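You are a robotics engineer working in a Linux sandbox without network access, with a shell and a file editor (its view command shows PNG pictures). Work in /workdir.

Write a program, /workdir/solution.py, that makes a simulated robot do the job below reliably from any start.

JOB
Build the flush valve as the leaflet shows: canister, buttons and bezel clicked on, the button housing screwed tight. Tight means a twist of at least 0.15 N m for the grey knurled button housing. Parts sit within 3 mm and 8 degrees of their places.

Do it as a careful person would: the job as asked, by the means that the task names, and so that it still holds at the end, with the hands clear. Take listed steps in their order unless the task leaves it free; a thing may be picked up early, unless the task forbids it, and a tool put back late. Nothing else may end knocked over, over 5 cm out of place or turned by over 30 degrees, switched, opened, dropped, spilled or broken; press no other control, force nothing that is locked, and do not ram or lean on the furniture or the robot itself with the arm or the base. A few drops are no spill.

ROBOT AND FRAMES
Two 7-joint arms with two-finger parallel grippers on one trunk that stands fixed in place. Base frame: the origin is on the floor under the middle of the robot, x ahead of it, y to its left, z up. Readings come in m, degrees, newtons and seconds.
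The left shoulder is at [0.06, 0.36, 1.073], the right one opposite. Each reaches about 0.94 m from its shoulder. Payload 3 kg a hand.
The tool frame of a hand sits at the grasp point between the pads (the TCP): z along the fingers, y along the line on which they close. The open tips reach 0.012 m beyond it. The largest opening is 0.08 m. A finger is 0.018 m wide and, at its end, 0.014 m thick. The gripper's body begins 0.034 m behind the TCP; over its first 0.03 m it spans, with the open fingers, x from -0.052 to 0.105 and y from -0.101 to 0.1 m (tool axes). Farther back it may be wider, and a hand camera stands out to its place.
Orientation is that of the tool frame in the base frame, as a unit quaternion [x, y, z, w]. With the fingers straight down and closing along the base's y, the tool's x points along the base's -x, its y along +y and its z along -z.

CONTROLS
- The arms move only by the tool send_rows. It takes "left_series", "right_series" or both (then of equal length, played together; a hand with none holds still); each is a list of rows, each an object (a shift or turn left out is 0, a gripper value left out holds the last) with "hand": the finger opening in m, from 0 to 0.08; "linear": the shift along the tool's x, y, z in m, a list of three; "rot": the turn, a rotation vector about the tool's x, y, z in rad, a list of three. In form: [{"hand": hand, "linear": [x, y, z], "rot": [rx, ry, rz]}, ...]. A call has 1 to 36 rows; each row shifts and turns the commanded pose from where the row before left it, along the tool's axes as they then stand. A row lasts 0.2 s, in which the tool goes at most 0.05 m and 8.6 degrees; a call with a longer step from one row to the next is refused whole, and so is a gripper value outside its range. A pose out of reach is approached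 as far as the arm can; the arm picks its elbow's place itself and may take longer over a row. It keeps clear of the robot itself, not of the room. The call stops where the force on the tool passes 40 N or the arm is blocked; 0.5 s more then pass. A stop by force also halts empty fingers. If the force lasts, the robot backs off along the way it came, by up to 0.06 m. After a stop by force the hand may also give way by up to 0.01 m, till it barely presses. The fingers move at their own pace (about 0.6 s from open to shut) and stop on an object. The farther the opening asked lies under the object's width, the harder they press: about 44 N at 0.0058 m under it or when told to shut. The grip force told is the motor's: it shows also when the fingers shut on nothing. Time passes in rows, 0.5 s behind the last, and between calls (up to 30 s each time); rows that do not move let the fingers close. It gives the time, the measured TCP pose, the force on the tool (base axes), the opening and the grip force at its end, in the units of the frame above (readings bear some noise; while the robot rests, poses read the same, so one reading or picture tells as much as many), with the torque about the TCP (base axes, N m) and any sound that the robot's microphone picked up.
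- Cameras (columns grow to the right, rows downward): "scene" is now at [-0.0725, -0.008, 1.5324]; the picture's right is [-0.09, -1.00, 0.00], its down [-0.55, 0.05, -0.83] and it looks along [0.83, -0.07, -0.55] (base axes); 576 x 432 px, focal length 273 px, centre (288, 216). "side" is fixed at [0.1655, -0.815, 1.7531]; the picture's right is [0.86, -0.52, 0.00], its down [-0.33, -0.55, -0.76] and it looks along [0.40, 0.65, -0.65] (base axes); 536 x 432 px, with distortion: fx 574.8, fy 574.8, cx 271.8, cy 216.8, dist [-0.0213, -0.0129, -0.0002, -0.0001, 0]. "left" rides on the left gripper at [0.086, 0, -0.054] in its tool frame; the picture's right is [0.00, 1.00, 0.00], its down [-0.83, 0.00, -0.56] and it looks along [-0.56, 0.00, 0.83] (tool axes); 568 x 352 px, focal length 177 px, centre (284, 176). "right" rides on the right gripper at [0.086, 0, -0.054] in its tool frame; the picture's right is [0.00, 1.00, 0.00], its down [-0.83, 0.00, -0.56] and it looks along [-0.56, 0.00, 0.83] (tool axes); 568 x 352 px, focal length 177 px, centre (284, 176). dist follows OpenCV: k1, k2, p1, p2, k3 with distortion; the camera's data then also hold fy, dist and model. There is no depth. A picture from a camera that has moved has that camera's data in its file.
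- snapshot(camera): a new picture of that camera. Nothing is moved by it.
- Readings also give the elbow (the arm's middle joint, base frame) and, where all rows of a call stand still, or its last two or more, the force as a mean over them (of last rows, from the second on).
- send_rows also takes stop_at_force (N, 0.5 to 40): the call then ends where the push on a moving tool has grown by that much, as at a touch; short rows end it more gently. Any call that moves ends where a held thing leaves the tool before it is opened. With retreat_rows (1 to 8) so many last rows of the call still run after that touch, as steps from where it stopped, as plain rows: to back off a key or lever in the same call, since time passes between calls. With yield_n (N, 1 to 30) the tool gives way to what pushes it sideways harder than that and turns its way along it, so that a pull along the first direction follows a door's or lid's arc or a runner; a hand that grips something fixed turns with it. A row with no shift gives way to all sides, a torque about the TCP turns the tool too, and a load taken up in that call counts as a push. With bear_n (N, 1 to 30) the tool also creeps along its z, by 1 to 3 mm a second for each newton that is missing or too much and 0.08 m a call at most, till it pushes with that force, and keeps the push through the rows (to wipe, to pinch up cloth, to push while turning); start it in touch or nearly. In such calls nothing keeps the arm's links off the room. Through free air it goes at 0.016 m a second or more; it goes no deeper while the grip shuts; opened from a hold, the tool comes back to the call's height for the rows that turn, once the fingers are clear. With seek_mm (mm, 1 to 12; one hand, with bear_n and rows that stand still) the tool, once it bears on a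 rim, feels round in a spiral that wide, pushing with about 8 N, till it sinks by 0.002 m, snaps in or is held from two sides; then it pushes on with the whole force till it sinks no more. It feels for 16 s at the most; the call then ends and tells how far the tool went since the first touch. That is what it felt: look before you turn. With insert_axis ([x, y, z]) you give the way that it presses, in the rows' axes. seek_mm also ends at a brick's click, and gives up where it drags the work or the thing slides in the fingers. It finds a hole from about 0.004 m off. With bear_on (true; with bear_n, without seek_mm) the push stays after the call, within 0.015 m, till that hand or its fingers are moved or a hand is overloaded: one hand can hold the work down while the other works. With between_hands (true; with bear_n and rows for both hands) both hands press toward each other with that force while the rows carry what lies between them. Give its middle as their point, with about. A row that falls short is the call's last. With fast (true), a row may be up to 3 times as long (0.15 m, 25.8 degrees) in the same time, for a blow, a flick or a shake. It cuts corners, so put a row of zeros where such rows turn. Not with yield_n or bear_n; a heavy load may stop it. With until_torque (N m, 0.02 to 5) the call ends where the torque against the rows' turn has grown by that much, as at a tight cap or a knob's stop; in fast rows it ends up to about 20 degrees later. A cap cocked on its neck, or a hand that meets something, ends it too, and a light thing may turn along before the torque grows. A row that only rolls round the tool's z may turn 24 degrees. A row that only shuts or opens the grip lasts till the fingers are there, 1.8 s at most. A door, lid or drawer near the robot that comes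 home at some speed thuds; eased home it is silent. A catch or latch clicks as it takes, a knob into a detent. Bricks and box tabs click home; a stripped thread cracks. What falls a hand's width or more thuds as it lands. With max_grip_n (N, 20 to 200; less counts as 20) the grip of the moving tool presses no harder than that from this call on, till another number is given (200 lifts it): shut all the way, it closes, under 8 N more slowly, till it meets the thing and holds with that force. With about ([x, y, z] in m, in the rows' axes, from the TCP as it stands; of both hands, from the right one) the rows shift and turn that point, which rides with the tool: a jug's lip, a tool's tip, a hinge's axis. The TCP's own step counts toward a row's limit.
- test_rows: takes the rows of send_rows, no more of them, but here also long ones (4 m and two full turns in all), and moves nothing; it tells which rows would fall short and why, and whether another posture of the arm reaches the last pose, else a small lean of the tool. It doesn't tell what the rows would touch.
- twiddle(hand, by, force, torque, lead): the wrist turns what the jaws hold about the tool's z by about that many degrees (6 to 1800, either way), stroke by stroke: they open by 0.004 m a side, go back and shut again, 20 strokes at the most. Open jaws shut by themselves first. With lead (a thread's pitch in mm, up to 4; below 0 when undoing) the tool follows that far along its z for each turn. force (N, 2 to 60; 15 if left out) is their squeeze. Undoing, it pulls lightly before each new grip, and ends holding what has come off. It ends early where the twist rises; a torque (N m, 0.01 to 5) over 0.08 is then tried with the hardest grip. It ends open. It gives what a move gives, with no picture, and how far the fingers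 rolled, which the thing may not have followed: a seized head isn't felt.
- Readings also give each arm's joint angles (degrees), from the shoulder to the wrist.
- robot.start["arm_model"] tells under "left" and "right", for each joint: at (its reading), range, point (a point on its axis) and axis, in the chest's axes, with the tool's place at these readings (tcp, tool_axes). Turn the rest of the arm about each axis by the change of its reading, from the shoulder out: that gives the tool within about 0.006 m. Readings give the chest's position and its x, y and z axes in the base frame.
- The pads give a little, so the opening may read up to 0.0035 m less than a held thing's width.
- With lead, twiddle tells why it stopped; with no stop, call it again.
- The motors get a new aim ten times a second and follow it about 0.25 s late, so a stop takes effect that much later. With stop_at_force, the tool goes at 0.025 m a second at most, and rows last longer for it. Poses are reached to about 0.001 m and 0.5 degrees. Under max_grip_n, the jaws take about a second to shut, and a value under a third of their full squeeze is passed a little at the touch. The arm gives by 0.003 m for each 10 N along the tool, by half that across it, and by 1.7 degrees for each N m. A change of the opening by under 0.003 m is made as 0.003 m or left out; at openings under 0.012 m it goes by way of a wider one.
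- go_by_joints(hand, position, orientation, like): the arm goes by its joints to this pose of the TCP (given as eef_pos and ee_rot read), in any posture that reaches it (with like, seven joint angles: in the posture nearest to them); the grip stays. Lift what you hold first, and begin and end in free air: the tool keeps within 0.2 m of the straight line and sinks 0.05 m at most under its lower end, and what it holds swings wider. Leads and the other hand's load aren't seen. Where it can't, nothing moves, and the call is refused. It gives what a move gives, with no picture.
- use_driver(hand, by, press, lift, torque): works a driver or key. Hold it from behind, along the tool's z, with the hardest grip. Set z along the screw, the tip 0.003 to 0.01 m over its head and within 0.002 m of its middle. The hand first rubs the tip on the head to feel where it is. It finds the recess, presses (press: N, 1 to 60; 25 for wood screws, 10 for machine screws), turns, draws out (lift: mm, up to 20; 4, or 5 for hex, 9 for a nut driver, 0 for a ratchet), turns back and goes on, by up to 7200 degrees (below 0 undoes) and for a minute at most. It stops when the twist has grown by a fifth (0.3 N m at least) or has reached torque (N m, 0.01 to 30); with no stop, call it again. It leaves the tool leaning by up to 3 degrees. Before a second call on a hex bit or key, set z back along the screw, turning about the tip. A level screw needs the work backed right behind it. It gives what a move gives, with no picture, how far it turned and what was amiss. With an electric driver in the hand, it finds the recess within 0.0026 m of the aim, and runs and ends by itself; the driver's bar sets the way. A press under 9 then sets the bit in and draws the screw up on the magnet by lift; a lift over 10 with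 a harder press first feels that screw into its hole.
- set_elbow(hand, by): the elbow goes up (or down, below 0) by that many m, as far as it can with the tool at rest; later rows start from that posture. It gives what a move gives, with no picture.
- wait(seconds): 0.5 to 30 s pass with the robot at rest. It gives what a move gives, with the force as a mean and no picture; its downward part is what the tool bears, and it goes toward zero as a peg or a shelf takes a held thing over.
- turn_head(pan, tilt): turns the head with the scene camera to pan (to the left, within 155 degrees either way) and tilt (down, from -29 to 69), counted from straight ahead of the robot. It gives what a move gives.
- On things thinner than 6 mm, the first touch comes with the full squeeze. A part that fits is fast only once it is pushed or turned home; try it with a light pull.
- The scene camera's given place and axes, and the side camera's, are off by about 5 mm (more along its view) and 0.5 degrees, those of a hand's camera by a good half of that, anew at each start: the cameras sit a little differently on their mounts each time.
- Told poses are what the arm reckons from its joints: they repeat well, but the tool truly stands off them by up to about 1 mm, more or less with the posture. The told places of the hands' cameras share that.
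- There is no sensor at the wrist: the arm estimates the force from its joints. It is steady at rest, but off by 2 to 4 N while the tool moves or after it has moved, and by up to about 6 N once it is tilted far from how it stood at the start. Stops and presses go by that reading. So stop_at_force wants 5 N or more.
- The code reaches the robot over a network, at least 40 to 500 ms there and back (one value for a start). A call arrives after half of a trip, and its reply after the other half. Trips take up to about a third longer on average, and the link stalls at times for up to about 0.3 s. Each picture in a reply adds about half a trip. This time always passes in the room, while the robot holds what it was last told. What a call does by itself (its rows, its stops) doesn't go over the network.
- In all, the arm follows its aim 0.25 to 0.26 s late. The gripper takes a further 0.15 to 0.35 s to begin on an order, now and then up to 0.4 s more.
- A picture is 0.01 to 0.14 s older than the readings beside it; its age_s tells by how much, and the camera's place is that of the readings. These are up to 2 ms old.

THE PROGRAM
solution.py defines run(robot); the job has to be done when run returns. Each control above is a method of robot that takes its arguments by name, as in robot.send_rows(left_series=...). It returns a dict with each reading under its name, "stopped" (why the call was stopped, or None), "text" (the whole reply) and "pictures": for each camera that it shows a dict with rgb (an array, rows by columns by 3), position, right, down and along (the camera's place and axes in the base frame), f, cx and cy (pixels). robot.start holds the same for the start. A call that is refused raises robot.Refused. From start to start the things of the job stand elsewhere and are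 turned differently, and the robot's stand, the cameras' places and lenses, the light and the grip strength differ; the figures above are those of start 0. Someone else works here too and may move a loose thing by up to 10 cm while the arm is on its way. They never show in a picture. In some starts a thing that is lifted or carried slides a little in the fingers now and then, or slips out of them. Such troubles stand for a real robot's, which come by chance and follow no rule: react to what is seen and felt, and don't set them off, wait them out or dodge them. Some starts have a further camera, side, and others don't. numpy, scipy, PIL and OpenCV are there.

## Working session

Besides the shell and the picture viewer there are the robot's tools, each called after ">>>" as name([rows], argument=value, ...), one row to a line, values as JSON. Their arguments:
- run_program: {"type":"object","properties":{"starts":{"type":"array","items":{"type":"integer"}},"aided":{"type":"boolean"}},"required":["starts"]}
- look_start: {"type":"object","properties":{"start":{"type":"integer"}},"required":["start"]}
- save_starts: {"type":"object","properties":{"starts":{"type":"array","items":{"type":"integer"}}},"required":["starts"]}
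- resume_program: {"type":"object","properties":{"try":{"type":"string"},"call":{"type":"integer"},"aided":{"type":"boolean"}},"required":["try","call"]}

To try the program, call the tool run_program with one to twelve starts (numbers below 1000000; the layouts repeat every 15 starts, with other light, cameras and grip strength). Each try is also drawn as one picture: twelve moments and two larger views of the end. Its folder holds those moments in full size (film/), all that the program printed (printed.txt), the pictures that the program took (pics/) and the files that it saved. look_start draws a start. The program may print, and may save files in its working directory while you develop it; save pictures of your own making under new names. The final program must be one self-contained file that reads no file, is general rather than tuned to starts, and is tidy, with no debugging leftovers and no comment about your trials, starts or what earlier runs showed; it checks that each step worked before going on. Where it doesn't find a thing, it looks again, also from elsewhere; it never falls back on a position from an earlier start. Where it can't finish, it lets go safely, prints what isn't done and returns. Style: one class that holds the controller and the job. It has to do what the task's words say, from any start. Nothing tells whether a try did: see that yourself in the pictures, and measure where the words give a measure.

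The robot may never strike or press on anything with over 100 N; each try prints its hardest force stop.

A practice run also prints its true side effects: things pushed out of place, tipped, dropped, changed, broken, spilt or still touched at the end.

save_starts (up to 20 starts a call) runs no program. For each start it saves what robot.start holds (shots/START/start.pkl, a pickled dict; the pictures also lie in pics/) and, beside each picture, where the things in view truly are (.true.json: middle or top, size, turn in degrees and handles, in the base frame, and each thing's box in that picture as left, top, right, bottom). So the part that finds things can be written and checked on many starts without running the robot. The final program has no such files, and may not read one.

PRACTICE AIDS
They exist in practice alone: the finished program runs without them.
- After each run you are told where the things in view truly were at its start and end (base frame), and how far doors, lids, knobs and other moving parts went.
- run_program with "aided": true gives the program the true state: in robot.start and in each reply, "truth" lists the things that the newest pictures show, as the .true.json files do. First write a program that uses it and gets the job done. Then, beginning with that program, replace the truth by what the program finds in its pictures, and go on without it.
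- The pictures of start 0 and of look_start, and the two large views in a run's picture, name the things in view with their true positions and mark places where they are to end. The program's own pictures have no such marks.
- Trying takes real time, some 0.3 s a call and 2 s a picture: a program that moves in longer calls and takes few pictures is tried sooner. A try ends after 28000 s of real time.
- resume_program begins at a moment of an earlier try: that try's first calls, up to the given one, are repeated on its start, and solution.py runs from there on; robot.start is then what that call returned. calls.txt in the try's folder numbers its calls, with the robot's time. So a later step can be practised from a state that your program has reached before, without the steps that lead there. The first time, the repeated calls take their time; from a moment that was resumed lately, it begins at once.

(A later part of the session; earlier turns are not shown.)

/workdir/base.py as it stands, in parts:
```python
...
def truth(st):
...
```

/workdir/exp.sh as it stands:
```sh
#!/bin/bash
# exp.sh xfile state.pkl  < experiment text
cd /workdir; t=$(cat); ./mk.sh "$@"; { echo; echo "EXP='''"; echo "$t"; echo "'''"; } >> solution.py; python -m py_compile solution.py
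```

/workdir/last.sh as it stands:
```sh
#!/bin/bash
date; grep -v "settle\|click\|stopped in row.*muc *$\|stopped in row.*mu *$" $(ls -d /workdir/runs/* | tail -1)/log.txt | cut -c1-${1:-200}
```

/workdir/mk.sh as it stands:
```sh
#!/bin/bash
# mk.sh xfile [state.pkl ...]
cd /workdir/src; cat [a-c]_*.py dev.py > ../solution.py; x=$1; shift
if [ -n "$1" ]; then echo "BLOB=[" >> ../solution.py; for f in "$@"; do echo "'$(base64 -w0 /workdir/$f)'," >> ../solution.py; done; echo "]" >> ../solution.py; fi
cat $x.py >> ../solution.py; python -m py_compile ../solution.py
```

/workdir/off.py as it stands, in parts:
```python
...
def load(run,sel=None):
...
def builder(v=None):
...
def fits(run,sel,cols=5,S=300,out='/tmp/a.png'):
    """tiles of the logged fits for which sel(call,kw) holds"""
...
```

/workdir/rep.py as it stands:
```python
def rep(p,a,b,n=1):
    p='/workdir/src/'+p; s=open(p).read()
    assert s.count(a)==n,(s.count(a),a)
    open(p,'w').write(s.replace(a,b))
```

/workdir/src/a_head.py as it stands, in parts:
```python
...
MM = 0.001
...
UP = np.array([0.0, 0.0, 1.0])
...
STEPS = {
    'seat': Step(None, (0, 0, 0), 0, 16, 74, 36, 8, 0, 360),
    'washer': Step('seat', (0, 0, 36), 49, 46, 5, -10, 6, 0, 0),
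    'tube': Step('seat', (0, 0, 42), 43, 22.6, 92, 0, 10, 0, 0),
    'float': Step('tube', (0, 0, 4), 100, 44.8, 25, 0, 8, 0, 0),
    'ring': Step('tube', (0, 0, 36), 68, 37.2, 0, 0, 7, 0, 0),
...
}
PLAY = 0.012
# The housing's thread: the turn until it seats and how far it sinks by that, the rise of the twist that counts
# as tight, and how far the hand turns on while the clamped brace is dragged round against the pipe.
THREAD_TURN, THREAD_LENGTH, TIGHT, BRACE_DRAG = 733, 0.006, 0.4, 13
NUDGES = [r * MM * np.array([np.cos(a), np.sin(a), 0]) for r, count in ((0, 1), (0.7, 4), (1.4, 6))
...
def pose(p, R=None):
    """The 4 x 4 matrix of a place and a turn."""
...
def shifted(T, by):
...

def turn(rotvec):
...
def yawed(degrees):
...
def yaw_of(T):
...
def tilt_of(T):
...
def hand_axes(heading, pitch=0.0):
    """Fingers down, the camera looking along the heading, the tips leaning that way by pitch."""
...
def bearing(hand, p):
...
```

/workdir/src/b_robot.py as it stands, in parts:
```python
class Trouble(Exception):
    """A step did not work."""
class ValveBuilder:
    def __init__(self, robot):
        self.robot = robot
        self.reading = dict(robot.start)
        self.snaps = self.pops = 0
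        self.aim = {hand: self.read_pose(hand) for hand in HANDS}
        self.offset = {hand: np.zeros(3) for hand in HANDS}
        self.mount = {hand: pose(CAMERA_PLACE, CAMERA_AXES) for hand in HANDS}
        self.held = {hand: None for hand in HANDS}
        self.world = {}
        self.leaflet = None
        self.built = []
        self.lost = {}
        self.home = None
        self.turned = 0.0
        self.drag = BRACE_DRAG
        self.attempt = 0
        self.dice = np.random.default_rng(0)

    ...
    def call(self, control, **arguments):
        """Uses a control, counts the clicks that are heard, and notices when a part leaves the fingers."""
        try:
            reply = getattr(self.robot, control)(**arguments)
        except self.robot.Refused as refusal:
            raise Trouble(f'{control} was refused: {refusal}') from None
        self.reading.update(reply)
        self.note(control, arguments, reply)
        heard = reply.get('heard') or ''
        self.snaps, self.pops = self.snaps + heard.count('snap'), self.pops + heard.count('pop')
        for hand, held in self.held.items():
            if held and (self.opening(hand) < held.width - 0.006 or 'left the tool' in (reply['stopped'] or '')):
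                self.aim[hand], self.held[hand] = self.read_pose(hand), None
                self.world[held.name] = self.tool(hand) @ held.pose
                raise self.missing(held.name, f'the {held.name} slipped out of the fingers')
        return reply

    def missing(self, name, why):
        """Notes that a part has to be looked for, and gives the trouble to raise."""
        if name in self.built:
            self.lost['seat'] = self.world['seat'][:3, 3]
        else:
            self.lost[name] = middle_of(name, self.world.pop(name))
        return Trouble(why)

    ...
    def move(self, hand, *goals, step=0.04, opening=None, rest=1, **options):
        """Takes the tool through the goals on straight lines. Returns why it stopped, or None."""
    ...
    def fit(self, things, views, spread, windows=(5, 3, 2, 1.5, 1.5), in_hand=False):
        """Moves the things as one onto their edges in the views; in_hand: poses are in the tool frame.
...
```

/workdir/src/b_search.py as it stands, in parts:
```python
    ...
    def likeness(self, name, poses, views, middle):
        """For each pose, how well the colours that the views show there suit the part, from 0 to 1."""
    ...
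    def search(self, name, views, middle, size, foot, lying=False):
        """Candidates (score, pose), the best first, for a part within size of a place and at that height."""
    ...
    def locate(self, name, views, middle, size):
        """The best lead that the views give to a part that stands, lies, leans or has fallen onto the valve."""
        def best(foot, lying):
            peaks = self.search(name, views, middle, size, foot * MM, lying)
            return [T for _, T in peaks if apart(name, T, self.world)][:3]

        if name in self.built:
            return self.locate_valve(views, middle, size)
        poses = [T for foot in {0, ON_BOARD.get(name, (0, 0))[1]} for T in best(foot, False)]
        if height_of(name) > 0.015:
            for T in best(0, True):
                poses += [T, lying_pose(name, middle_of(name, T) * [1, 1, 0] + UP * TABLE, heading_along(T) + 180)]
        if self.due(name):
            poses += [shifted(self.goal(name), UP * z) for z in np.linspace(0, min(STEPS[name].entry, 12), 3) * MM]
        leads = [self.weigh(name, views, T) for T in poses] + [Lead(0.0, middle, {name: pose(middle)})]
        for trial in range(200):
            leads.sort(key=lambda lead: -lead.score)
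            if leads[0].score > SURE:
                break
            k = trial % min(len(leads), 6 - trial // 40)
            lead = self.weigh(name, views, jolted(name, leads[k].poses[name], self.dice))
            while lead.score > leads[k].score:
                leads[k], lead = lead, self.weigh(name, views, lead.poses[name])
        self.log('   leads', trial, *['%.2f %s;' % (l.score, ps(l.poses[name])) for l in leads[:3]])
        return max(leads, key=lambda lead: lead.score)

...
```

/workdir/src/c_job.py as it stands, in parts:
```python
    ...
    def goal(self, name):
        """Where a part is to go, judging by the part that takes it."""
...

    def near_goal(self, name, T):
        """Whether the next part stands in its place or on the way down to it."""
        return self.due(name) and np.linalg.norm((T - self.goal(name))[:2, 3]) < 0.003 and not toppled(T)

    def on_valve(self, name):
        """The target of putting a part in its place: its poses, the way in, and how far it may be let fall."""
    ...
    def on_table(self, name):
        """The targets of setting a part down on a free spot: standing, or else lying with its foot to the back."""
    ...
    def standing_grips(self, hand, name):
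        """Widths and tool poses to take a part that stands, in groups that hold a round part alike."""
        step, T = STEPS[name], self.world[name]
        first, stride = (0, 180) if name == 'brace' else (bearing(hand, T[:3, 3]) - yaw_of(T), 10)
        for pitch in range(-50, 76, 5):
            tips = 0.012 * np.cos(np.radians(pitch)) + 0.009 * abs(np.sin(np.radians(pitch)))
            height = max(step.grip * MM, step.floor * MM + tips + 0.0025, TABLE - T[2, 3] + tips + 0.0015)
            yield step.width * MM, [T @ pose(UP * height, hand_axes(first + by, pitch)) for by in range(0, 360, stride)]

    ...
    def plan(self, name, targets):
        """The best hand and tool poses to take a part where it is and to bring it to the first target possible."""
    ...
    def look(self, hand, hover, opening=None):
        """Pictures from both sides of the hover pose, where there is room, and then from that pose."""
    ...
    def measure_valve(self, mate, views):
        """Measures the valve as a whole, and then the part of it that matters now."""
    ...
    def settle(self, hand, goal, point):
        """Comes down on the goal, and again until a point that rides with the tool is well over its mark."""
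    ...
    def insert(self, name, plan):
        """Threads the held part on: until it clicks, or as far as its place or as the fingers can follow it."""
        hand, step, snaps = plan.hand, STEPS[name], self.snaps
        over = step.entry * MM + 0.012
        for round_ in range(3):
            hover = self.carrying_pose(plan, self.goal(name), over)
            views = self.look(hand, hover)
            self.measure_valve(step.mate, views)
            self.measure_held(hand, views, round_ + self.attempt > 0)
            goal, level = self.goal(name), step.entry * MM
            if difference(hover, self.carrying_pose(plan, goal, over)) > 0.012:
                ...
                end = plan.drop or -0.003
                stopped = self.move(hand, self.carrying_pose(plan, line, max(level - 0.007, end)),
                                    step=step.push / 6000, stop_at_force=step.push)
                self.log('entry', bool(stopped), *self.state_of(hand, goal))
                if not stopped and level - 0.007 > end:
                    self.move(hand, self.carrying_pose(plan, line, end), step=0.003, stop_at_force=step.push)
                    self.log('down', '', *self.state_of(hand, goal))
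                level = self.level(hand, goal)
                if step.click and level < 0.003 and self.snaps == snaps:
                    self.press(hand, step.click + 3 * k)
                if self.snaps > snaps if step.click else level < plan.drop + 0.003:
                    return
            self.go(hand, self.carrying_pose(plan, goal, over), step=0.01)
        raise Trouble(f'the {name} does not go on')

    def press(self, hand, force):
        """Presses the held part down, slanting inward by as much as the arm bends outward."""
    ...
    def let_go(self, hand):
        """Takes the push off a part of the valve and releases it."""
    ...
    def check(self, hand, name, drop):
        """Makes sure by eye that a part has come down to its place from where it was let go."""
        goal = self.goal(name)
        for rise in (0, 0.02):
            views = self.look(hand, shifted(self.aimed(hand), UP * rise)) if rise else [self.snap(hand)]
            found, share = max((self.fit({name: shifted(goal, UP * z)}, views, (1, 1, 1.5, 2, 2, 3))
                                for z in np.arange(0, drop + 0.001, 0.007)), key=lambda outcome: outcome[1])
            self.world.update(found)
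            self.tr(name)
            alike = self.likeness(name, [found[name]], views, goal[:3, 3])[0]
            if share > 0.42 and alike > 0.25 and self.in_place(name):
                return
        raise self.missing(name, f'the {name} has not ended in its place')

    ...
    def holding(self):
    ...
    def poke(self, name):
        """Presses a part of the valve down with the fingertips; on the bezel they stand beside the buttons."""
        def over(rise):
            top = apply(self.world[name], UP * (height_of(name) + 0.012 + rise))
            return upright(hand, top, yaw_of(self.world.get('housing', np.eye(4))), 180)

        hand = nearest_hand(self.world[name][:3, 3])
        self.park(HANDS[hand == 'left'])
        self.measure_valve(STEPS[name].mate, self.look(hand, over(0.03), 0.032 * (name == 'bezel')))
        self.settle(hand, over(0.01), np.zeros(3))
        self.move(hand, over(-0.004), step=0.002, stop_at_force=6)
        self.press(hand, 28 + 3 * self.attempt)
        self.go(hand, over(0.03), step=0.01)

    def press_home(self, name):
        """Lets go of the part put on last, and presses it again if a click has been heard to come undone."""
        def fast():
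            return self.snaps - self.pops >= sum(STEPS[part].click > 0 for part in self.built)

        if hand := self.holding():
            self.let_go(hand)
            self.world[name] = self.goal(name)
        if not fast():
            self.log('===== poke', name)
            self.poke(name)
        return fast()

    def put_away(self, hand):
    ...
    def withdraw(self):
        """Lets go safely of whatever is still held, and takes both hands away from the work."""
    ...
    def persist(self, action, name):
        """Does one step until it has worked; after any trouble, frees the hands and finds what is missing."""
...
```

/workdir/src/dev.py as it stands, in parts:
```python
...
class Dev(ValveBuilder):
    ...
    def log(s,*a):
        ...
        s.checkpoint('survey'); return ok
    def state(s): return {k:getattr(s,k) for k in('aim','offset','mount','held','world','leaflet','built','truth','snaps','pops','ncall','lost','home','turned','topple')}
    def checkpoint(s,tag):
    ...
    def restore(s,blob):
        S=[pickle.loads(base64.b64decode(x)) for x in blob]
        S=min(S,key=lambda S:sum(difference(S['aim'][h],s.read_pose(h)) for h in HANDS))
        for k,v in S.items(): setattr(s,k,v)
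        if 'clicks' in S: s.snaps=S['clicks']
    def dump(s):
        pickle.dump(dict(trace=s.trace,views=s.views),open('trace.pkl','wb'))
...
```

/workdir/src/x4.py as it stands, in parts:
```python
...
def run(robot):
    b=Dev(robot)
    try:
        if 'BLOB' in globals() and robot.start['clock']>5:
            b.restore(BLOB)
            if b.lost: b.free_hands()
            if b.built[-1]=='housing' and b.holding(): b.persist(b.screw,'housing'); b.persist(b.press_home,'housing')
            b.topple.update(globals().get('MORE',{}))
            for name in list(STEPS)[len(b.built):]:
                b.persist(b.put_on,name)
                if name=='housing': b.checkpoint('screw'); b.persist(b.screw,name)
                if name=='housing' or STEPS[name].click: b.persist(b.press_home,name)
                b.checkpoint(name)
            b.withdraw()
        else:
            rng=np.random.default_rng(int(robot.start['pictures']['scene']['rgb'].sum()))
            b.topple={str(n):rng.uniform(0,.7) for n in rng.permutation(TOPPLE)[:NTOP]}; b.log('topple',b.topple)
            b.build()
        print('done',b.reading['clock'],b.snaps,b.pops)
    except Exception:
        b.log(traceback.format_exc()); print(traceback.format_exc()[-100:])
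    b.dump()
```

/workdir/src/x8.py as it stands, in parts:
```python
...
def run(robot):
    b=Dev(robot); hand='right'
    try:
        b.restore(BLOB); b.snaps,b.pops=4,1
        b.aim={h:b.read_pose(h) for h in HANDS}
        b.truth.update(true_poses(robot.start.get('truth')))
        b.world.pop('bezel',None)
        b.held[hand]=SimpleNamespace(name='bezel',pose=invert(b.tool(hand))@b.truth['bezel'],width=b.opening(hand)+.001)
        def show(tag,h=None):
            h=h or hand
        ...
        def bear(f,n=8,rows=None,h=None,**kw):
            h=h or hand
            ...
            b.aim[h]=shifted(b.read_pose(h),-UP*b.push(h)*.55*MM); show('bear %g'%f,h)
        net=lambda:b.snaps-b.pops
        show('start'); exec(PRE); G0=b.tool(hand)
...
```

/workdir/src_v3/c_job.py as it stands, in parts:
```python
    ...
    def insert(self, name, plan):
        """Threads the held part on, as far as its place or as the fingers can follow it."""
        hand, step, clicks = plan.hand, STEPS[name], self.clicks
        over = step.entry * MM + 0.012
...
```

View /tmp/a.png

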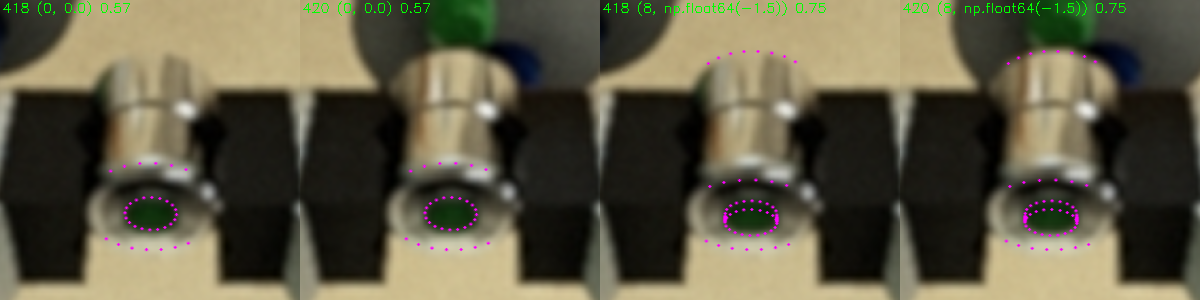

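```bash
cd /workdir && grep -n -A32 "===== brace" runs/033_start158/log.txt | cut -c1-220 | head -50; python - <<'EOF'
exec(open('/workdir/off.py').read())
import re
D=pickle.load(open('runs/033_start158/trace.pkl','rb'))
ns=[n for n,c,kw,_,_ in D['trace'] if c=='fit' and list(kw['things'])==['brace'] and kw['spread']==(1,1,1.5,2,2,3)]
print(ns)
fits('033_start158',lambda n,kw:list(kw['things'])==['brace'] and kw['spread']==(1,1,1.5,2,2,3),cols=4,S=330)
EOF
grep -h -B1 "truth brace" runs/0[23]*/log.txt | grep -o "share.*" | sort | tr '\n' ' '
```

```text
134:[234 457s] ===== brace left pitch 0 0 rolls 89 -60 drop 0 
135-[241 468s]     fit ['brace']  3 d [-0.35  0.18 -0.31] r [-0.   -0.   -0.03] share 0.96
136-[241 468s]     fit ['brace']  3 d [ 0.33  0.39 -0.35] r [-0.    0.    2.33] share 0.32
137-[244 472s]    settle [-0.02 -0.35 -0.05]
138-[245 474s]    settle [-0.32 -0.35 -0.15]
139-[246 477s]    settle [ 0.38  0.45 -0.15]
140-[247 479s]    settle [ 0.08  0.45 -0.15]
141-[248 480s] grip 44.3 33.2 [-0.4, 0.2, -0.6]
142-[255 494s]     fit ['seat', 'washer', 'tube', 'float', 'ring', 'canister', 'pipe']  3 d [ 0.67 -0.24 -0.55] r [-0.   -0.   -0.39] share 0.66
143-[255 494s]     fit ['canister']  3 d [0.07 0.07 0.01] r [-0. -0.  0.] share 0.72
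144-[255 494s]     fit ['brace'] H 2 d [ 0.13 -0.04 -0.46] r [ 0.41 -0.14 -0.2 ] share 0.50
145-[255 494s] held 0.50 [ 0.06  0.09 -0.85] swing 0.0
146-[256 499s]    settle [0.15 0.17 0.69]
147-[257 502s] entry False [ 0.05 -0.87 20.49] 0.18 [0.8, 0.5, 0.4] 44.3
148-[258 504s] down  [0.55 0.17 0.49] 0.25 [-1.3, 0.6, 6.2] 44.3
149-[259 506s] note moved brace [ 0.  0. -6.] yaw 0
150-[261 508s]     fit ['brace']  1 d [-0.04  0.33 -0.64] r [ 0.18 -0.1   0.13] share 0.33
151-[261 508s] truth brace [722. -29. 855.] yaw 89.0 tilt 0.0;
152-[267 514s]     fit ['brace']  3 d [ 0.16  0.49 -0.3 ] r [ 0.85 -0.58  0.22] share 0.41
153-[267 514s] truth brace [722. -29. 855.] yaw 89.0 tilt 0.0;
154-[267 514s] note the brace has not ended in its place
155-[267 514s] == checkpoint trouble
156-[276 535s]     fit ['large button']  4 d [ 0.29  0.49 -0.  ] r [-0. -0.  0.] share 0.65
157-[276 535s]     fit ['brace']  3 d [-0.58  0.1  -0.02] r [ 0.    0.   -0.42] share 0.37
158-[276 535s]     fit ['brace']  3 d [-0.55 -0.62 -0.01] r [-0.   -0.   -0.77] share 0.29
159-[276 535s]     fit ['brace']  3 d [ 0.26  0.47 -0.01] r [ 0.    0.   -0.61] share 0.35
160-[276 535s]     fit ['brace']  4 d [0.16 0.16 0.05] r [0.   0.   0.02] share 0.30
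161-[276 535s]     fit ['brace']  4 d [-0.29 -0.56 -0.28] r [0.   0.   0.74] share 0.33
162-[276 535s]     fit ['brace']  4 d [-0.26 -0.19 -0.34] r [-0.    0.    0.99] share 0.24
163-[276 535s]     fit ['brace']  4 d [ 0.57 -0.11 -0.82] r [-1.01 -1.2   0.54] share 0.23
164-[276 535s]     fit ['brace']  4 d [ 0.27 -0.49 -1.56] r [ 0.9  -1.29  1.49] share 0.32
165-[276 535s]     fit ['brace']  3 d [-0.12 -0.01 -0.  ] r [ 0.    0.   -0.91] share 0.38
166-[276 535s]     fit ['brace']  3 d [-1.45 -0.93 -0.02] r [-0.   -0.   -1.16] share 0.35
[261, 267]
share 0.33 share 0.41 share 0.41 share 0.41 share 0.43 share 0.44 share 0.45 share 0.47 share 0.48 share 0.48 share 0.48 share 0.49 share 0.49 share 0.50 share 0.51 share 0.51 share 0.53 share 0.54 share 0.55 share 0.56 share 0.59 share 0.66 share 0.70 share 0.70 share 0.70 share 0.75 share 0.76 share 0.77 share 0.77 share 0.79 share 0.79 share 0.82 
```

View /tmp/a.png

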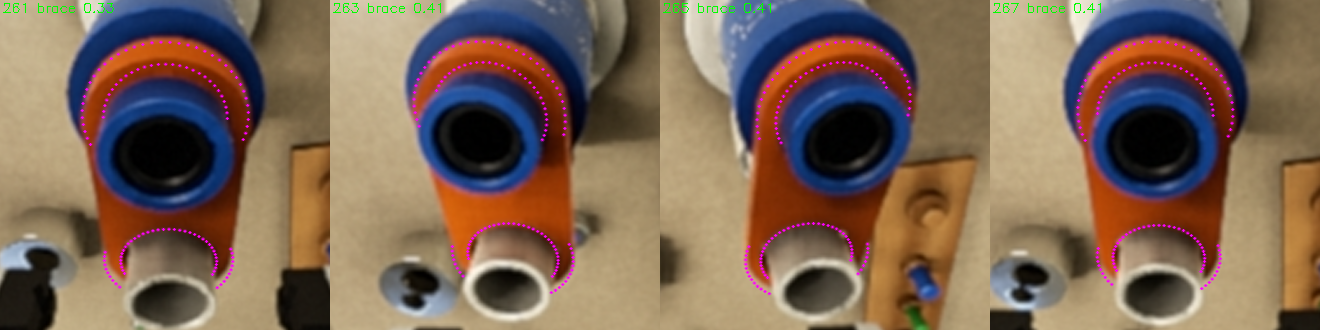

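```bash
cd /workdir && cat > /tmp/b1.py <<'EOF'
exec(open('/workdir/off.py').read())
for d in sorted(glob.glob('runs/03[03]_*')):
    D=pickle.load(open(d+'/trace.pkl','rb'))
    F=[(n,kw) for n,c,kw,_,_ in D['trace'] if c=='fit' and list(kw['things'])==['brace'] and kw['spread']==(1,1,1.5,2,2,3)]
    if not F: continue
    n,kw=F[0]; V,_=load(d,lambda i,m:m in kw['views']); views=[V[k] for k in kw['views']]; v=views[-1]
    b=builder(v); b.mount=kw['mount']; b.world=kw['world']; G=kw['things']['brace']; out=[]
    for dr in (0,3,6,9):
        f,s=b.fit({'brace':G@pose(np.zeros(3),turn([0,np.radians(dr),0]))},views,(1,1,1.5,2,2,3))
        out.append('%.2f/%.1f/%.1f/%.2f'%(s,tilt_of(f['brace']),1000*np.linalg.norm((f['brace']-G)[:3,3]),b.likeness('brace',[f['brace']],views,G[:3,3])[0]))
    print(d[5:],'%.0f'%(1000*v.truth['brace'][2,3]),*out)
EOF
python /tmp/b1.py
```

```text
030_start149 857 0.55/1.9/0.7/0.50 0.81/3.9/0.6/0.51 0.83/4.7/1.0/0.50 0.59/7.3/1.4/0.49
030_start150 858 0.79/3.2/0.9/0.54 0.85/4.2/0.7/0.54 0.74/4.9/0.7/0.53 0.46/8.8/0.4/0.53
030_start151 855 0.43/0.3/0.8/0.42 0.80/5.9/0.6/0.46 0.82/6.3/0.9/0.46 0.60/6.9/0.9/0.45
030_start152 856 0.41/0.4/0.7/0.50 0.70/5.5/0.5/0.51 0.75/6.3/0.9/0.51 0.76/6.7/1.0/0.51
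030_start153 860 0.75/1.0/0.5/0.47 0.81/1.5/0.5/0.47 0.54/4.8/0.7/0.45 0.41/8.5/0.2/0.41
030_start154 857 0.41/1.3/0.1/0.49 0.70/4.2/0.4/0.49 0.71/5.9/1.5/0.48 0.69/6.5/1.5/0.48
030_start155 858 0.51/1.2/0.4/0.55 0.69/3.4/0.7/0.54 0.65/4.2/0.3/0.54 0.54/8.7/0.6/0.53
030_start156 858 0.70/2.2/0.1/0.52 0.78/3.5/0.1/0.52 0.81/4.5/0.3/0.51 0.54/7.1/0.9/0.51
033_start158 855 0.33/0.2/0.7/0.50 0.62/6.1/0.5/0.50 0.72/7.5/1.3/0.49 0.71/7.8/1.3/0.49
033_start160 856 0.44/0.5/0.2/0.53 0.71/5.5/0.4/0.53 0.77/6.3/0.8/0.53 0.77/6.5/0.8/0.53
033_start164 858 0.70/2.4/0.4/0.52 0.80/3.3/0.5/0.52 0.77/4.2/0.7/0.51 0.54/7.0/1.2/0.51
033_start167 856 0.48/0.7/0.8/0.47 0.77/5.7/0.7/0.47 0.76/6.4/0.8/0.47 0.73/6.7/0.9/0.47
033_start168 861 0.76/0.8/0.7/0.47 0.76/1.7/0.7/0.46 0.36/4.7/0.6/0.45 0.42/9.4/1.0/0.43
033_start169 857 0.54/1.1/0.2/0.50 0.86/3.9/0.2/0.50 0.87/4.8/0.2/0.49 0.57/7.1/0.7/0.48
033_start170 854 0.51/1.5/1.0/0.55 0.61/5.5/1.1/0.53 0.68/7.6/0.7/0.54 0.65/8.3/0.9/0.53
033_start172 861 0.77/0.7/0.9/0.48 0.78/1.1/1.0/0.48 0.42/3.9/0.6/0.45 0.42/9.0/0.6/0.42
033_start173 859 0.79/1.9/0.3/0.53 0.85/2.7/0.4/0.52 0.76/3.3/0.6/0.52 0.57/7.9/1.3/0.51
033_start174 856 0.70/2.9/1.3/0.54 0.81/4.3/1.0/0.54 0.64/4.8/0.8/0.54 0.40/8.7/0.5/0.52
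033_start175 857 0.53/1.0/0.7/0.42 0.78/4.6/0.4/0.45 0.76/5.1/0.8/0.45 0.45/8.2/1.1/0.44
```

```bash
cd /workdir && cp -r src src_v6 && python - <<'EOF'
from rep import rep
# clicks
rep('b_robot.py',"        self.snaps = self.pops = 0\n","        self.clicks = self.undone = 0\n")
rep('b_robot.py','''        heard = reply.get('heard') or ''
        self.snaps, self.pops = self.snaps + heard.count('snap'), self.pops + heard.count('pop')
''','''        self.listen(reply.get('heard') or '')
''')
rep('b_robot.py','''        """Uses a control, counts the clicks that are heard, and notices when a part leaves the fingers."""''','''        """Uses a control, and notices when a part leaves the fingers."""''')
rep('b_robot.py','''    def missing(self, name, why):''','''    def listen(self, sounds):
        """Counts the catches that have clicked home, and those that have popped open and not yet closed again."""
        for sound in sounds.split(', '):
            if sound == 'pop':
                self.undone += 1
            elif sound == 'snap' and self.undone:
                self.undone -= 1
            elif sound == 'snap':
                self.clicks += 1

    def missing(self, name, why):''')
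rep('c_job.py',"hand, step, snaps = plan.hand, STEPS[name], self.snaps","hand, step, clicks = plan.hand, STEPS[name], self.clicks")
rep('c_job.py',"level < 0.003 and self.snaps == snaps:","level < 0.003 and self.clicks == clicks:")
rep('c_job.py',"if self.snaps > snaps if step.click","if self.clicks > clicks if step.click")
rep('c_job.py','''        self.measure_valve(STEPS[name].mate, self.look(hand, over(0.03), 0.032 * (name == 'bezel')))
        self.settle(hand, over(0.01), np.zeros(3))
        self.move(hand, over(-0.004), step=0.002, stop_at_force=6)
        self.press(hand, 28 + 3 * self.attempt)
''','''        self.measure_valve(STEPS[name].mate, self.look(hand, over(0.03), 0.032 * (name == 'bezel')))
        self.settle(hand, over(0.01), np.zeros(3))
        if not self.move(hand, over(-0.008), step=0.002, stop_at_force=6):
            raise Trouble(f'the {name} is not in its place')
        self.press(hand, 30 + self.attempt)
''')
rep('c_job.py','''        """Lets go of the part put on last, and presses it again if a click has been heard to come undone."""
        def fast():
            return self.snaps - self.pops >= sum(STEPS[part].click > 0 for part in self.built)

        if hand := self.holding():
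            self.let_go(hand)
            self.world[name] = self.goal(name)
        if not fast():
            self.log('===== poke', name)
            self.poke(name)
        return fast()
''','''        """Lets go of the part put on last and, while a catch is open, presses the uppermost parts in turn."""
        if hand := self.holding():
            self.let_go(hand)
            self.world[name] = self.goal(name)
        if self.undone:
            uppermost = [part for part in ('large button', 'small button', 'bezel') if part in self.built] or [name]
            self.log('===== poke', uppermost[self.attempt % len(uppermost)])
            self.poke(uppermost[self.attempt % len(uppermost)])
        return not self.undone
''')
# brace
rep('c_job.py','''    def near_goal(self, name, T):''','''    def landings(self, name, drop):
        """Where a part that is let go that far over its place may come to rest; the brace droops toward the pipe."""
        return [self.goal(name) @ pose(UP * rise, turn([0, np.radians(droop), 0]))
                for rise in np.arange(0, drop + 0.001, 0.006) for droop in ((0, 3.5, 7) if name == 'brace' else (0,))]

    def near_goal(self, name, T):''')
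rep('c_job.py','''            found, share = max((self.fit({name: shifted(goal, UP * z)}, views, (1, 1, 1.5, 2, 2, 3))
                                for z in np.arange(0, drop + 0.001, 0.007)), key=lambda outcome: outcome[1])''','''            found, share = max((self.fit({name: T}, views, (1, 1, 1.5, 2, 2, 3)) for T in self.landings(name, drop)),
                               key=lambda outcome: outcome[1])''')
rep('b_search.py',"            poses += [shifted(self.goal(name), UP * z) for z in np.linspace(0, min(STEPS[name].entry, 12), 3) * MM]","            poses += self.landings(name, 0.012)")
rep('c_job.py','''        """Widths and tool poses to take a part that stands, in groups that hold a round part alike."""
        step, T = STEPS[name], self.world[name]
        first, stride = (0, 180) if name == 'brace' else (bearing(hand, T[:3, 3]) - yaw_of(T), 10)
        for pitch in range(-50, 76, 5):
''','''        """Widths and tool poses to take a part that stands, in groups that hold a round part alike."""
        step, T = STEPS[name], self.world[name]
        holds = BRACE_HOLDS if name == 'brace' else [(0, step.width, bearing(hand, T[:3, 3]) - yaw_of(T), 10)]
        for (along, width, first, stride), pitch in product(holds, range(-50, 76, 5)):
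''')
rep('c_job.py',"""            yield step.width * MM, [T @ pose(UP * height, hand_axes(first + by, pitch)) for by in range(0, 360, stride)]""","""            yield width * MM, [T @ pose([along * MM, 0, height], hand_axes(first + by, pitch))
                               for by in range(0, 360, stride)]""")
rep('a_head.py',"PLAY = 0.012\n","""PLAY = 0.012
# The brace is taken across its middle or by the wall at one end: where along it, the width, and the hand's headings.
BRACE_HOLDS = [(0, 45, 0, 180), (-47.5, 8.3, 90, 180), (47.5, 8.3, 90, 180)]
""")
rep('dev.py',"'snaps','pops',","'clicks','undone',")
rep('dev.py',"        if 'clicks' in S: s.snaps=S['clicks']\n","        if 'snaps' in S: s.clicks=sum(STEPS[n].click>0 for n in s.built); s.undone=s.clicks-S['snaps']+S['pops']\n")
EOF
sed -i "s/b.snaps,b.pops)/b.clicks,b.undone)/" src/x4.py; cat /tmp/p1.py; grep -h "note moved" runs/0[123]*/log.txt | awk '{print}' | python -c "
import sys,re
import numpy as np
for l in sys.stdin:
    m=re.search(r'moved (.*?) \[(.*?)\]',l); v=np.array([float(x) for x in m.group(2).split()])
    if np.hypot(*v[:2])>25 and abs(v[2])<2: print(m.group(1),v[:2],end='; ')
"
```

```text
exec(open('/workdir/off.py').read())
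b=builder()
seat=pose(np.array([.749,-.016,.74])-yawed(-57)@[.015,0,0],yawed(-57))
b.world={'seat':seat}; b.built=['seat']
for n in ['washer','tube','float','ring']: b.world[n]=b.goal(n); b.built.append(n)
for n,p,y in [('pipe',[.792,-.385,.748],0),('brace',[.724,.266,.74],-121),('housing',[.581,.314,.74],0),('large button',[.834,-.134,.74],0),('small button',[.673,-.238,.74],0),('bezel',[.586,-.119,.74],0)]: b.world[n]=pose(p,yawed(y))
b.leaflet=pose([.9,-.05,.74],yawed(0))
for y in (.06,.09,.12):
  for hd in (150,165,180,195,210):
    b.world['canister']=lying_pose('canister',np.array([.6,y,.74]),hd); t=time.time()
    p=b.plan('canister',[b.on_valve('canister')]+b.on_table('canister'))
    o='%s %d %s final %s sc %.2f'%(y,hd,p.hand,p.final,p.score)
    for T in(p.pick,p.place):
        a=posture(p.hand,T); o+=' | lean %.0f tw %.0f bend %.0f aside %.0f'%(180-tilt_of(T),a.twist,a.bend,np.degrees(np.arcsin(np.prod(np.sin(np.radians([a.twist,a.bend]))))))
    print(o,'%.0fs'%(time.time()-t))
float [ 54. -58.]; bezel [  7. -68.]; float [ 6. 51.]; float [ 4. 28.]; washer [-3. 41.]; pipe [-1. 31.]; blue rod [-1. 29.]; green rod [-1. 30.]; board [-2. 30.]; pipe [-18.  18.]; blue rod [-19.  19.]; green rod [-19.  18.]; board [-18.  18.]; pipe [26. 18.]; blue rod [28. 17.]; green rod [26. 17.]; board [27. 16.]; bezel [-62. -53.]; small button [-28.  69.]; bezel [ 37. -76.]; brace [83.  1.]; canister [-53.   8.]; float [ 5. 96.]; float [-11. -51.]; brace [ 71. -15.]; canister [-47. -24.]; 
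```

```bash
cd /workdir && cat > /tmp/p2.py <<'EOF'
exec(open('/workdir/off.py').read())
def setup(name):
    b=builder(); b.world={'seat':pose([.70,0,.74],yawed(-126))}; b.built=['seat']
    for n in list(STEPS)[1:list(STEPS).index(name)]: b.world[n]=b.goal(n); b.built.append(n)
    return b
name=sys.argv[1]; b=setup(name); t=time.time()
for y in (.15,.28,.42,-.15):
    for yaw in ((0,30,60,90,120,150) if name=='brace' else (0,)):
        o=''
        for x in (.45,.55,.8,.84,.88,.92,.96,1.0):
            b.world[name]=pose([x,y,.74],yawed(yaw))
            try:
                p=b.plan(name,[b.on_valve(name)]+b.on_table(name)); o+=' %s%s%2.0f/%2.0f'%(p.hand[0],'V' if p.final else 'T',p.width*1000,180-tilt_of(p.pick))
            except Trouble: o+='  ------'
        print(name,y,yaw,o,'%.0fs'%(time.time()-t),flush=True)
EOF
timeout 570 python /tmp/p2.py brace
```

```text
brace 0.15 0  rV45/ 0 rV45/ 0 lV45/ 5 lV45/15 lV45/25  ------  ------  ------ 2s
brace 0.15 30  rV45/ 0 rV45/ 0 lV45/ 5 lV45/10 lV45/35  ------  ------  ------ 4s
brace 0.15 60  rV45/ 0 rV45/ 0 lV45/ 0 lT 8/15 lT 8/25 lT 8/45  ------  ------ 8s
brace 0.15 90  rV45/ 0 rV45/ 0 lV45/ 0 lT 8/15 lT 8/25 lT 8/45  ------  ------ 10s
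brace 0.15 120  rV45/ 0 rV45/ 0 lV45/ 5 lV45/10 lT 8/20 lT 8/40  ------  ------ 13s
brace 0.15 150  lV45/ 0 lV45/ 0 lV45/ 5 lV45/15 lV45/25  ------  ------  ------ 16s
brace 0.28 0  rV45/ 0 lV45/ 0 lV45/ 0 lV45/10 lV45/20 lV45/30  ------  ------ 18s
brace 0.28 30  rV45/ 0 lV45/ 0 lV45/ 0 lV45/10 lV45/15 lV45/45  ------  ------ 20s
brace 0.28 60  rV45/ 0 lV45/ 0 lV45/ 0 lV45/ 0 lT 8/15 lT 8/25  ------  ------ 22s
brace 0.28 90  rV45/ 0 lV45/ 0 lV45/ 0 lV45/ 0 lT 8/25 lT 8/45  ------  ------ 25s
brace 0.28 120  rV45/ 0 lV45/ 0 lV45/ 0 lV45/ 0 lV45/25 lT 8/25  ------  ------ 27s
brace 0.28 150  lV45/ 0 lV45/ 0 lV45/ 0 lV45/10 lV45/20 lT 8/40  ------  ------ 30s
brace 0.42 0  lV45/ 0 lV45/ 0 lV45/ 0 lV45/10 lV45/20 lV45/30  ------  ------ 32s
brace 0.42 30  lV45/ 0 lV45/ 0 lV45/ 0 lV45/10 lV45/20 lV45/35  ------  ------ 33s
brace 0.42 60  lV45/ 0 lV45/ 0 lV45/ 0 lV45/ 0 lV45/25 lT 8/25  ------  ------ 35s
brace 0.42 90  lV45/ 0 lV45/ 0 lV45/ 0 lV45/ 0 lT 8/25 lT 8/40  ------  ------ 38s
brace 0.42 120  lV45/ 0 lV45/ 0 lV45/ 0 lV45/ 0 lT 8/15 lT 8/25  ------  ------ 41s
brace 0.42 150  lV45/ 0 lV45/ 0 lV45/ 0 lV45/10 lV45/15 lT 8/25  ------  ------ 43s
brace -0.15 0  rV45/ 0 rV45/ 0 rV45/ 5 rV45/15 rV45/25  ------  ------  ------ 45s
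brace -0.15 30  rV45/ 0 rV45/ 0 rV45/ 5 rV45/15 rV45/25  ------  ------  ------ 47s
brace -0.15 60  rV45/ 0 rV45/ 0 rV45/ 5 rV45/15 rT 8/20 rT 8/40  ------  ------ 50s
brace -0.15 90  rV45/ 0 rV45/ 0 rV45/ 0 rT 8/15 rT 8/25 rT 8/45  ------  ------ 53s
brace -0.15 120  lV45/ 0 lV45/ 0 rV45/ 0 rT 8/15 rT 8/25 rT 8/45  ------  ------ 55s
brace -0.15 150  rV45/ 0 rV45/ 0 rV45/ 5 rV45/15 rT 8/20  ------  ------  ------ 58s
```

```bash
cd /workdir && sed -i "s/b.snaps,b.pops=4,1/b.clicks,b.undone=3,0/; s/b.snaps-b.pops/b.clicks-b.undone/; s/b.snaps,b.pops/b.clicks,b.undone/g" src/x8.py && ./exp.sh x8 runs/033_start174/state_465.pkl <<'EOF'
b.built.append('bezel'); b.persist(b.press_home,'bezel'); b.withdraw(); show('end')
EOF
grep -n -A14 "===== pipe" runs/033_start171/log.txt | tail -8 | cut -c1-200; grep -n "checkpoint\|moved" runs/033_start171/log.txt | head -20
```

```text
116-[206 398s]     fit ['pipe'] H 2 d [-0.04 -0.48  0.24] r [ 0.32 -0.02  0.  ] share 0.89
117-[206 398s] held 0.89 [-0.04 -0.48  0.24] swing 0.3
118-[207 401s]    settle [0.08 0.36 0.  ]
119-[208 403s]    settle [-0.26  0.3   0.31]
120-[209 405s] entry False [-0.24  0.34 21.01] 0.18 [1.0, 0.0, -0.4] 28.5
121-[210 407s] down  [ 0.19  0.56 -0.5 ] 0.13 [-0.4, 0.1, 4.8] 28.5
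122-[213 411s]     fit ['pipe']  1 d [ 0.09  0.44 -0.59] r [ 0.44 -0.17  0.  ] share 0.90
123-[213 411s] truth pipe [726. -33. 762.] yaw -40.0 tilt 0.0;
8:[44 90s] == checkpoint survey
27:[82 182s] note moved washer [ 0.  0. -9.] yaw 0
31:[84 184s] == checkpoint washer
49:[111 228s] == checkpoint tube
62:[133 270s] note moved float [  2.  -1. -43.] yaw -1
71:[135 271s] == checkpoint float
84:[157 313s] note moved ring [  2.  -1. -21.] yaw 0
90:[159 315s] == checkpoint ring
108:[187 368s] == checkpoint canister
124:[213 411s] == checkpoint pipe
126:[215 418s] note moved brace [ 71. -15.   0.] yaw -1
129:[220 422s] == checkpoint trouble
137:[229 440s] == checkpoint trouble
145:[237 460s] == checkpoint trouble
153:[245 479s] == checkpoint trouble
161:[253 499s] == checkpoint trouble
169:[261 519s] == checkpoint trouble
177:[269 538s] == checkpoint trouble
185:[277 558s] == checkpoint trouble
```

>>> resume_program(try="033_start174", call=488, aided=true)

```text
start 174: the program ran to its end; ended at 896 s after 15 calls; force stops 0; side effects: none; picture: runs/047_start174/film.png
truly, at the start (base frame, m): valve seat middle [0.757, -0.013, 0.782], turned -127.0 degrees; red seal washer middle [0.84, -0.189, 0.761], turned -57.0 degrees; black piston tube middle [0.84, 0.133, 0.792], turned -67.0 degrees; yellow float middle [0.75, 0.149, 0.756], turned -76.0 degrees; steel weight ring middle [0.654, 0.12, 0.745], turned -124.0 degrees; white overflow pipe middle [0.915, -0.307, 0.81], turned -57.0 degrees; orange pipe brace middle [0.688, 0.266, 0.745], turned -55.0 degrees; blue push rod middle [0.869, -0.235, 0.763], turned -57.0 degrees; green push rod middle [0.891, -0.269, 0.763], turned -57.0 degrees; blue valve canister middle [0.813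, 0.276, 0.796], turned -104.0 degrees; grey knurled button housing middle [0.571, 0.259, 0.76], turned -79.0 degrees; large flush button middle [0.627, -0.104, 0.749], turned -65.0 degrees; small flush button middle [0.724, -0.154, 0.749], turned -85.0 degrees; chrome button bezel middle [0.633, -0.206, 0.756], turned -111.0 degrees; valve parts board middle [0.877, -0.248, 0.755], turned -57.0 degrees
truly, at the end (base frame, m): valve seat middle [0.718, -0.01, 0.782], turned -126.0 degrees; white overflow pipe middle [0.693, -0.045, 0.824], turned -24.0 degrees; orange pipe brace middle [0.711, -0.022, 0.866], turned 55.0 degrees; blue valve canister middle [0.727, 0.002, 0.832], turned -129.0 degrees; grey knurled button housing middle [0.727, 0.002, 0.891], turned -122.0 degrees; large flush button middle [0.732, 0.01, 0.925], turned -58.0 degrees; small flush button middle [0.72, -0.009, 0.925], turned -116.0 degrees; chrome button bezel middle [0.727, 0.002, 0.912], turned -125.0 degrees
done 895.8 4 0
```

```bash
cd /workdir && ./last.sh
```

```text
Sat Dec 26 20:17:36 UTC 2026
[465 864s] start [727.8   2.2 920.8] [-1.1, -1.4, 5.9] [0.06, 0.05, -0.09] 3-0 | sea [727.   2. 740.] -126 can [726.   2. 776.] -129 bra [711. -22. 861.] 56 bez [727.   2. 896.] -124
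[466 866s]   >> stopped in row 9 (right hand): the force on the tool changed by as muc {'heard': 'snap, pop'}
[466 866s] press [728.    2.2 921. ] [-0.2, -0.8, 3.6] [-0.01, 0.14, -0.13] 4-1 | sea [727.   2. 740.] -126 can [727.   2. 777.] -129 bra [711. -22. 862.] 56 bez [727.   2. 896.] -124
[468 869s] ===== poke large button
[475 881s]     fit ['seat', 'washer', 'tube', 'float', 'ring', 'canister', 'pipe', 'brace', 'housing', 'green rod', 'blue rod', 'small button', 'large button', 'bezel']  3 d [0.4  0.22 0.54] r [ 0.   
[478 890s]   >> stopped in row 14 (left hand): the force on the tool changed by as muc {'heard': 'snap'}
[480 896s] end [ 542.6 -420.2  994.9] [0.4, -0.9, -0.8] [0.1, 0.02, 0.05] 4-0 | sea [727.   2. 740.] -126 can [727.   2. 776.] -129 bra [711. -22. 861.] 55 bez [727.   2. 895.] -125
```

```bash
cd /workdir && ./mk.sh x4 runs/033_start171/state_220.pkl
```

```text
(no output)
```

>>> resume_program(try="033_start171", call=220, aided=true)

```text
start 171: the program ran to its end; ended at 1161 s after 426 calls; force stops 0; side effects: none; picture: runs/048_start171/film.png
truly, at the start (base frame, m): valve seat middle [0.777, 0.001, 0.782], turned -110.0 degrees; red seal washer middle [0.848, -0.248, 0.761], turned -111.0 degrees; black piston tube middle [0.861, 0.143, 0.792], turned -81.0 degrees; yellow float middle [0.703, 0.192, 0.756], turned -88.0 degrees; steel weight ring middle [0.578, 0.107, 0.745], turned -74.0 degrees; white overflow pipe middle [0.798, -0.379, 0.81], turned -111.0 degrees; orange pipe brace middle [0.788, 0.297, 0.745], turned -90.0 degrees; blue push rod middle [0.828, -0.3, 0.763], turned -111.0 degrees; green push rod middle [0.814, -0.337, 0.763], turned -111.0 degrees; blue valve canister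 middle [0.872, 0.253, 0.796], turned -99.0 degrees; grey knurled button housing middle [0.636, 0.256, 0.76], turned -90.0 degrees; large flush button middle [0.734, -0.11, 0.749], turned -93.0 degrees; small flush button middle [0.718, -0.217, 0.749], turned -91.0 degrees; chrome button bezel middle [0.6, -0.133, 0.756], turned -107.0 degrees; valve parts board middle [0.823, -0.314, 0.755], turned -111.0 degrees
truly, at the end (base frame, m): valve seat middle [0.742, 0.012, 0.782], turned -103.0 degrees; red seal washer middle [0.746, 0.027, 0.779], turned -83.0 degrees; black piston tube middle [0.746, 0.027, 0.834], turned -115.0 degrees; yellow float middle [0.746, 0.027, 0.802], turned -101.0 degrees; steel weight ring middle [0.747, 0.027, 0.823], turned -67.0 degrees; white overflow pipe middle [0.733, -0.03, 0.824], turned -42.0 degrees; orange pipe brace middle [0.739, -0.001, 0.866], turned -103.0 degrees; blue push rod middle [0.748, 0.036, 0.91], turned -85.0 degrees; blue valve canister middle [0.746, 0.026, 0.832], turned -113.0 degrees; grey knurled button housing middle [0.746, 0.026, 0.891], turned -104.0 degrees; large flush button middle [0.748, 0.036, 0.925], turned -127.0 degrees; small flush button middle [0.743, 0.013, 0.925], turned -46.0 degrees; chrome button bezel middle [0.746, 0.026, 0.912], turned -104.0 degrees; valve parts board middle [0.823, -0.314, 0.755], turned -111.0 degrees
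brace: the fingers did not shut on the brace
brace: the fingers did not shut on the brace
brace: the fingers did not shut on the brace
brace: the fingers did not shut on the brace
brace: the fingers did not shut on the brace
brace: the fingers did not shut on the brace
brace: the fingers did not shut on the brace
done 1161.3 4 0
```

```bash
cd /workdir; python sm.py '048' | cut -c1-420
```

```text
## runs/048_start171
.98 .55 .57 <found brace [858.  282.2 740. ] yaw 88.9 tilt 0.0>
229/440s brace left p15 15 1 -1 d0 to table .98 .66 <moved brace [6. 0. 0.] yaw 6> g5.8 <the fingers did not shut on the brace> .99 .55 .55 <found brace [863.6 281.9 740. ] yaw 95.1 tilt 0.0>
250/477s brace left p15 15 7 -1 d0 to table .99 .62 <moved brace [5. 0. 0.] yaw 6> g5.8 <the fingers did not shut on the brace> .99 .56 .56 <found brace [869. 282. 740.] yaw 100.8 tilt 0.0>
270/512s brace left p15 15 13 -1 d0 to table .98 <moved brace [7. 1. 0.] yaw 7> g5.8 <the fingers did not shut on the brace> .99 .58 .58 <found brace [875.6 283.  740. ] yaw 107.7 tilt 0.0>
290/546s brace left p15 15 20 -1 d0 to table .98 <moved brace [7. 2. 0.] yaw 7> g5.6 <the fingers did not shut on the brace> .99 .59 .54 <found brace [882.9 284.8 740. ] yaw 115.5 tilt 0.0>
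311/582s brace left p20 20 28 -1 d0 to table .94 <moved brace [8. 4. 0.] yaw 12> g5.7 <the fingers did not shut on the brace> .99 .56 .19 <found brace [891.2 289.6 740. ] yaw 127.5 tilt 0.0>
331/618s brace left p10 10 40 -1 d0 to table .96 <moved brace [5. 2. 0.] yaw 5> g5.6 <the fingers did not shut on the brace> .99 .55 .50 <found brace [895.4 292.4 740. ] yaw 132.8 tilt 0.0>
354/659s brace left p20 20 45 -1 d0 to table .94 <moved brace [6. 7. 0.] yaw 10> g5.7 <the fingers did not shut on the brace> .99 .60 .44 <found brace [902.5 299.8 740. ] yaw 145.0 tilt 0.0>
374/695s brace left p25 25 -31 -81 d0 .95 g43.9 .81 .87 h.72 H.72 o v-0.4 <moved brace [ 0.  0. -7.] yaw 0> .28 .39 .82
398/736s housing left p0 0 40 49 d0 .95 g47.3 .74 .88 h.91 H.91 o v0.36 POP SNAP .78 g47.4 .75 g47.1 turned 745.5 <yaws tight | true S -111 H-C 8 B-S -8> .47 <yaws back, seen B-S -3.9 | true S -105 H-C 9 B-S -1> .60 g47.5 turned 747.9 <yaws tight | true S -108 H-C 7 B-S -9> .58 <yaws back, seen B-S -3.9 | true S -103 H-C 9 B-S 0>
520/942s green rod right p5 5 0 1 d2 .93 .88 g8.7 .57 h.60 H.91 o v2.08 .54
547/987s blue rod right p10 10 0 -1 d2 .95 .94 g11.5 .68 h.50 H.95 o v1.94 .92
572/1027s small button right p5 5 0 -29 d0 .92 g15.6 .69 h.77 H.77 o SNAP v0.45
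596/1067s large button right p10 10 -70 -26 d0 .83 g22.8 .63 h.78 H.78 o v1.07 SNAP click14
619/1105s bezel left p0 0 0 -13 d0 .93 g54.3 .66 h.82 H.82 o v0.32 SNAP click18
```

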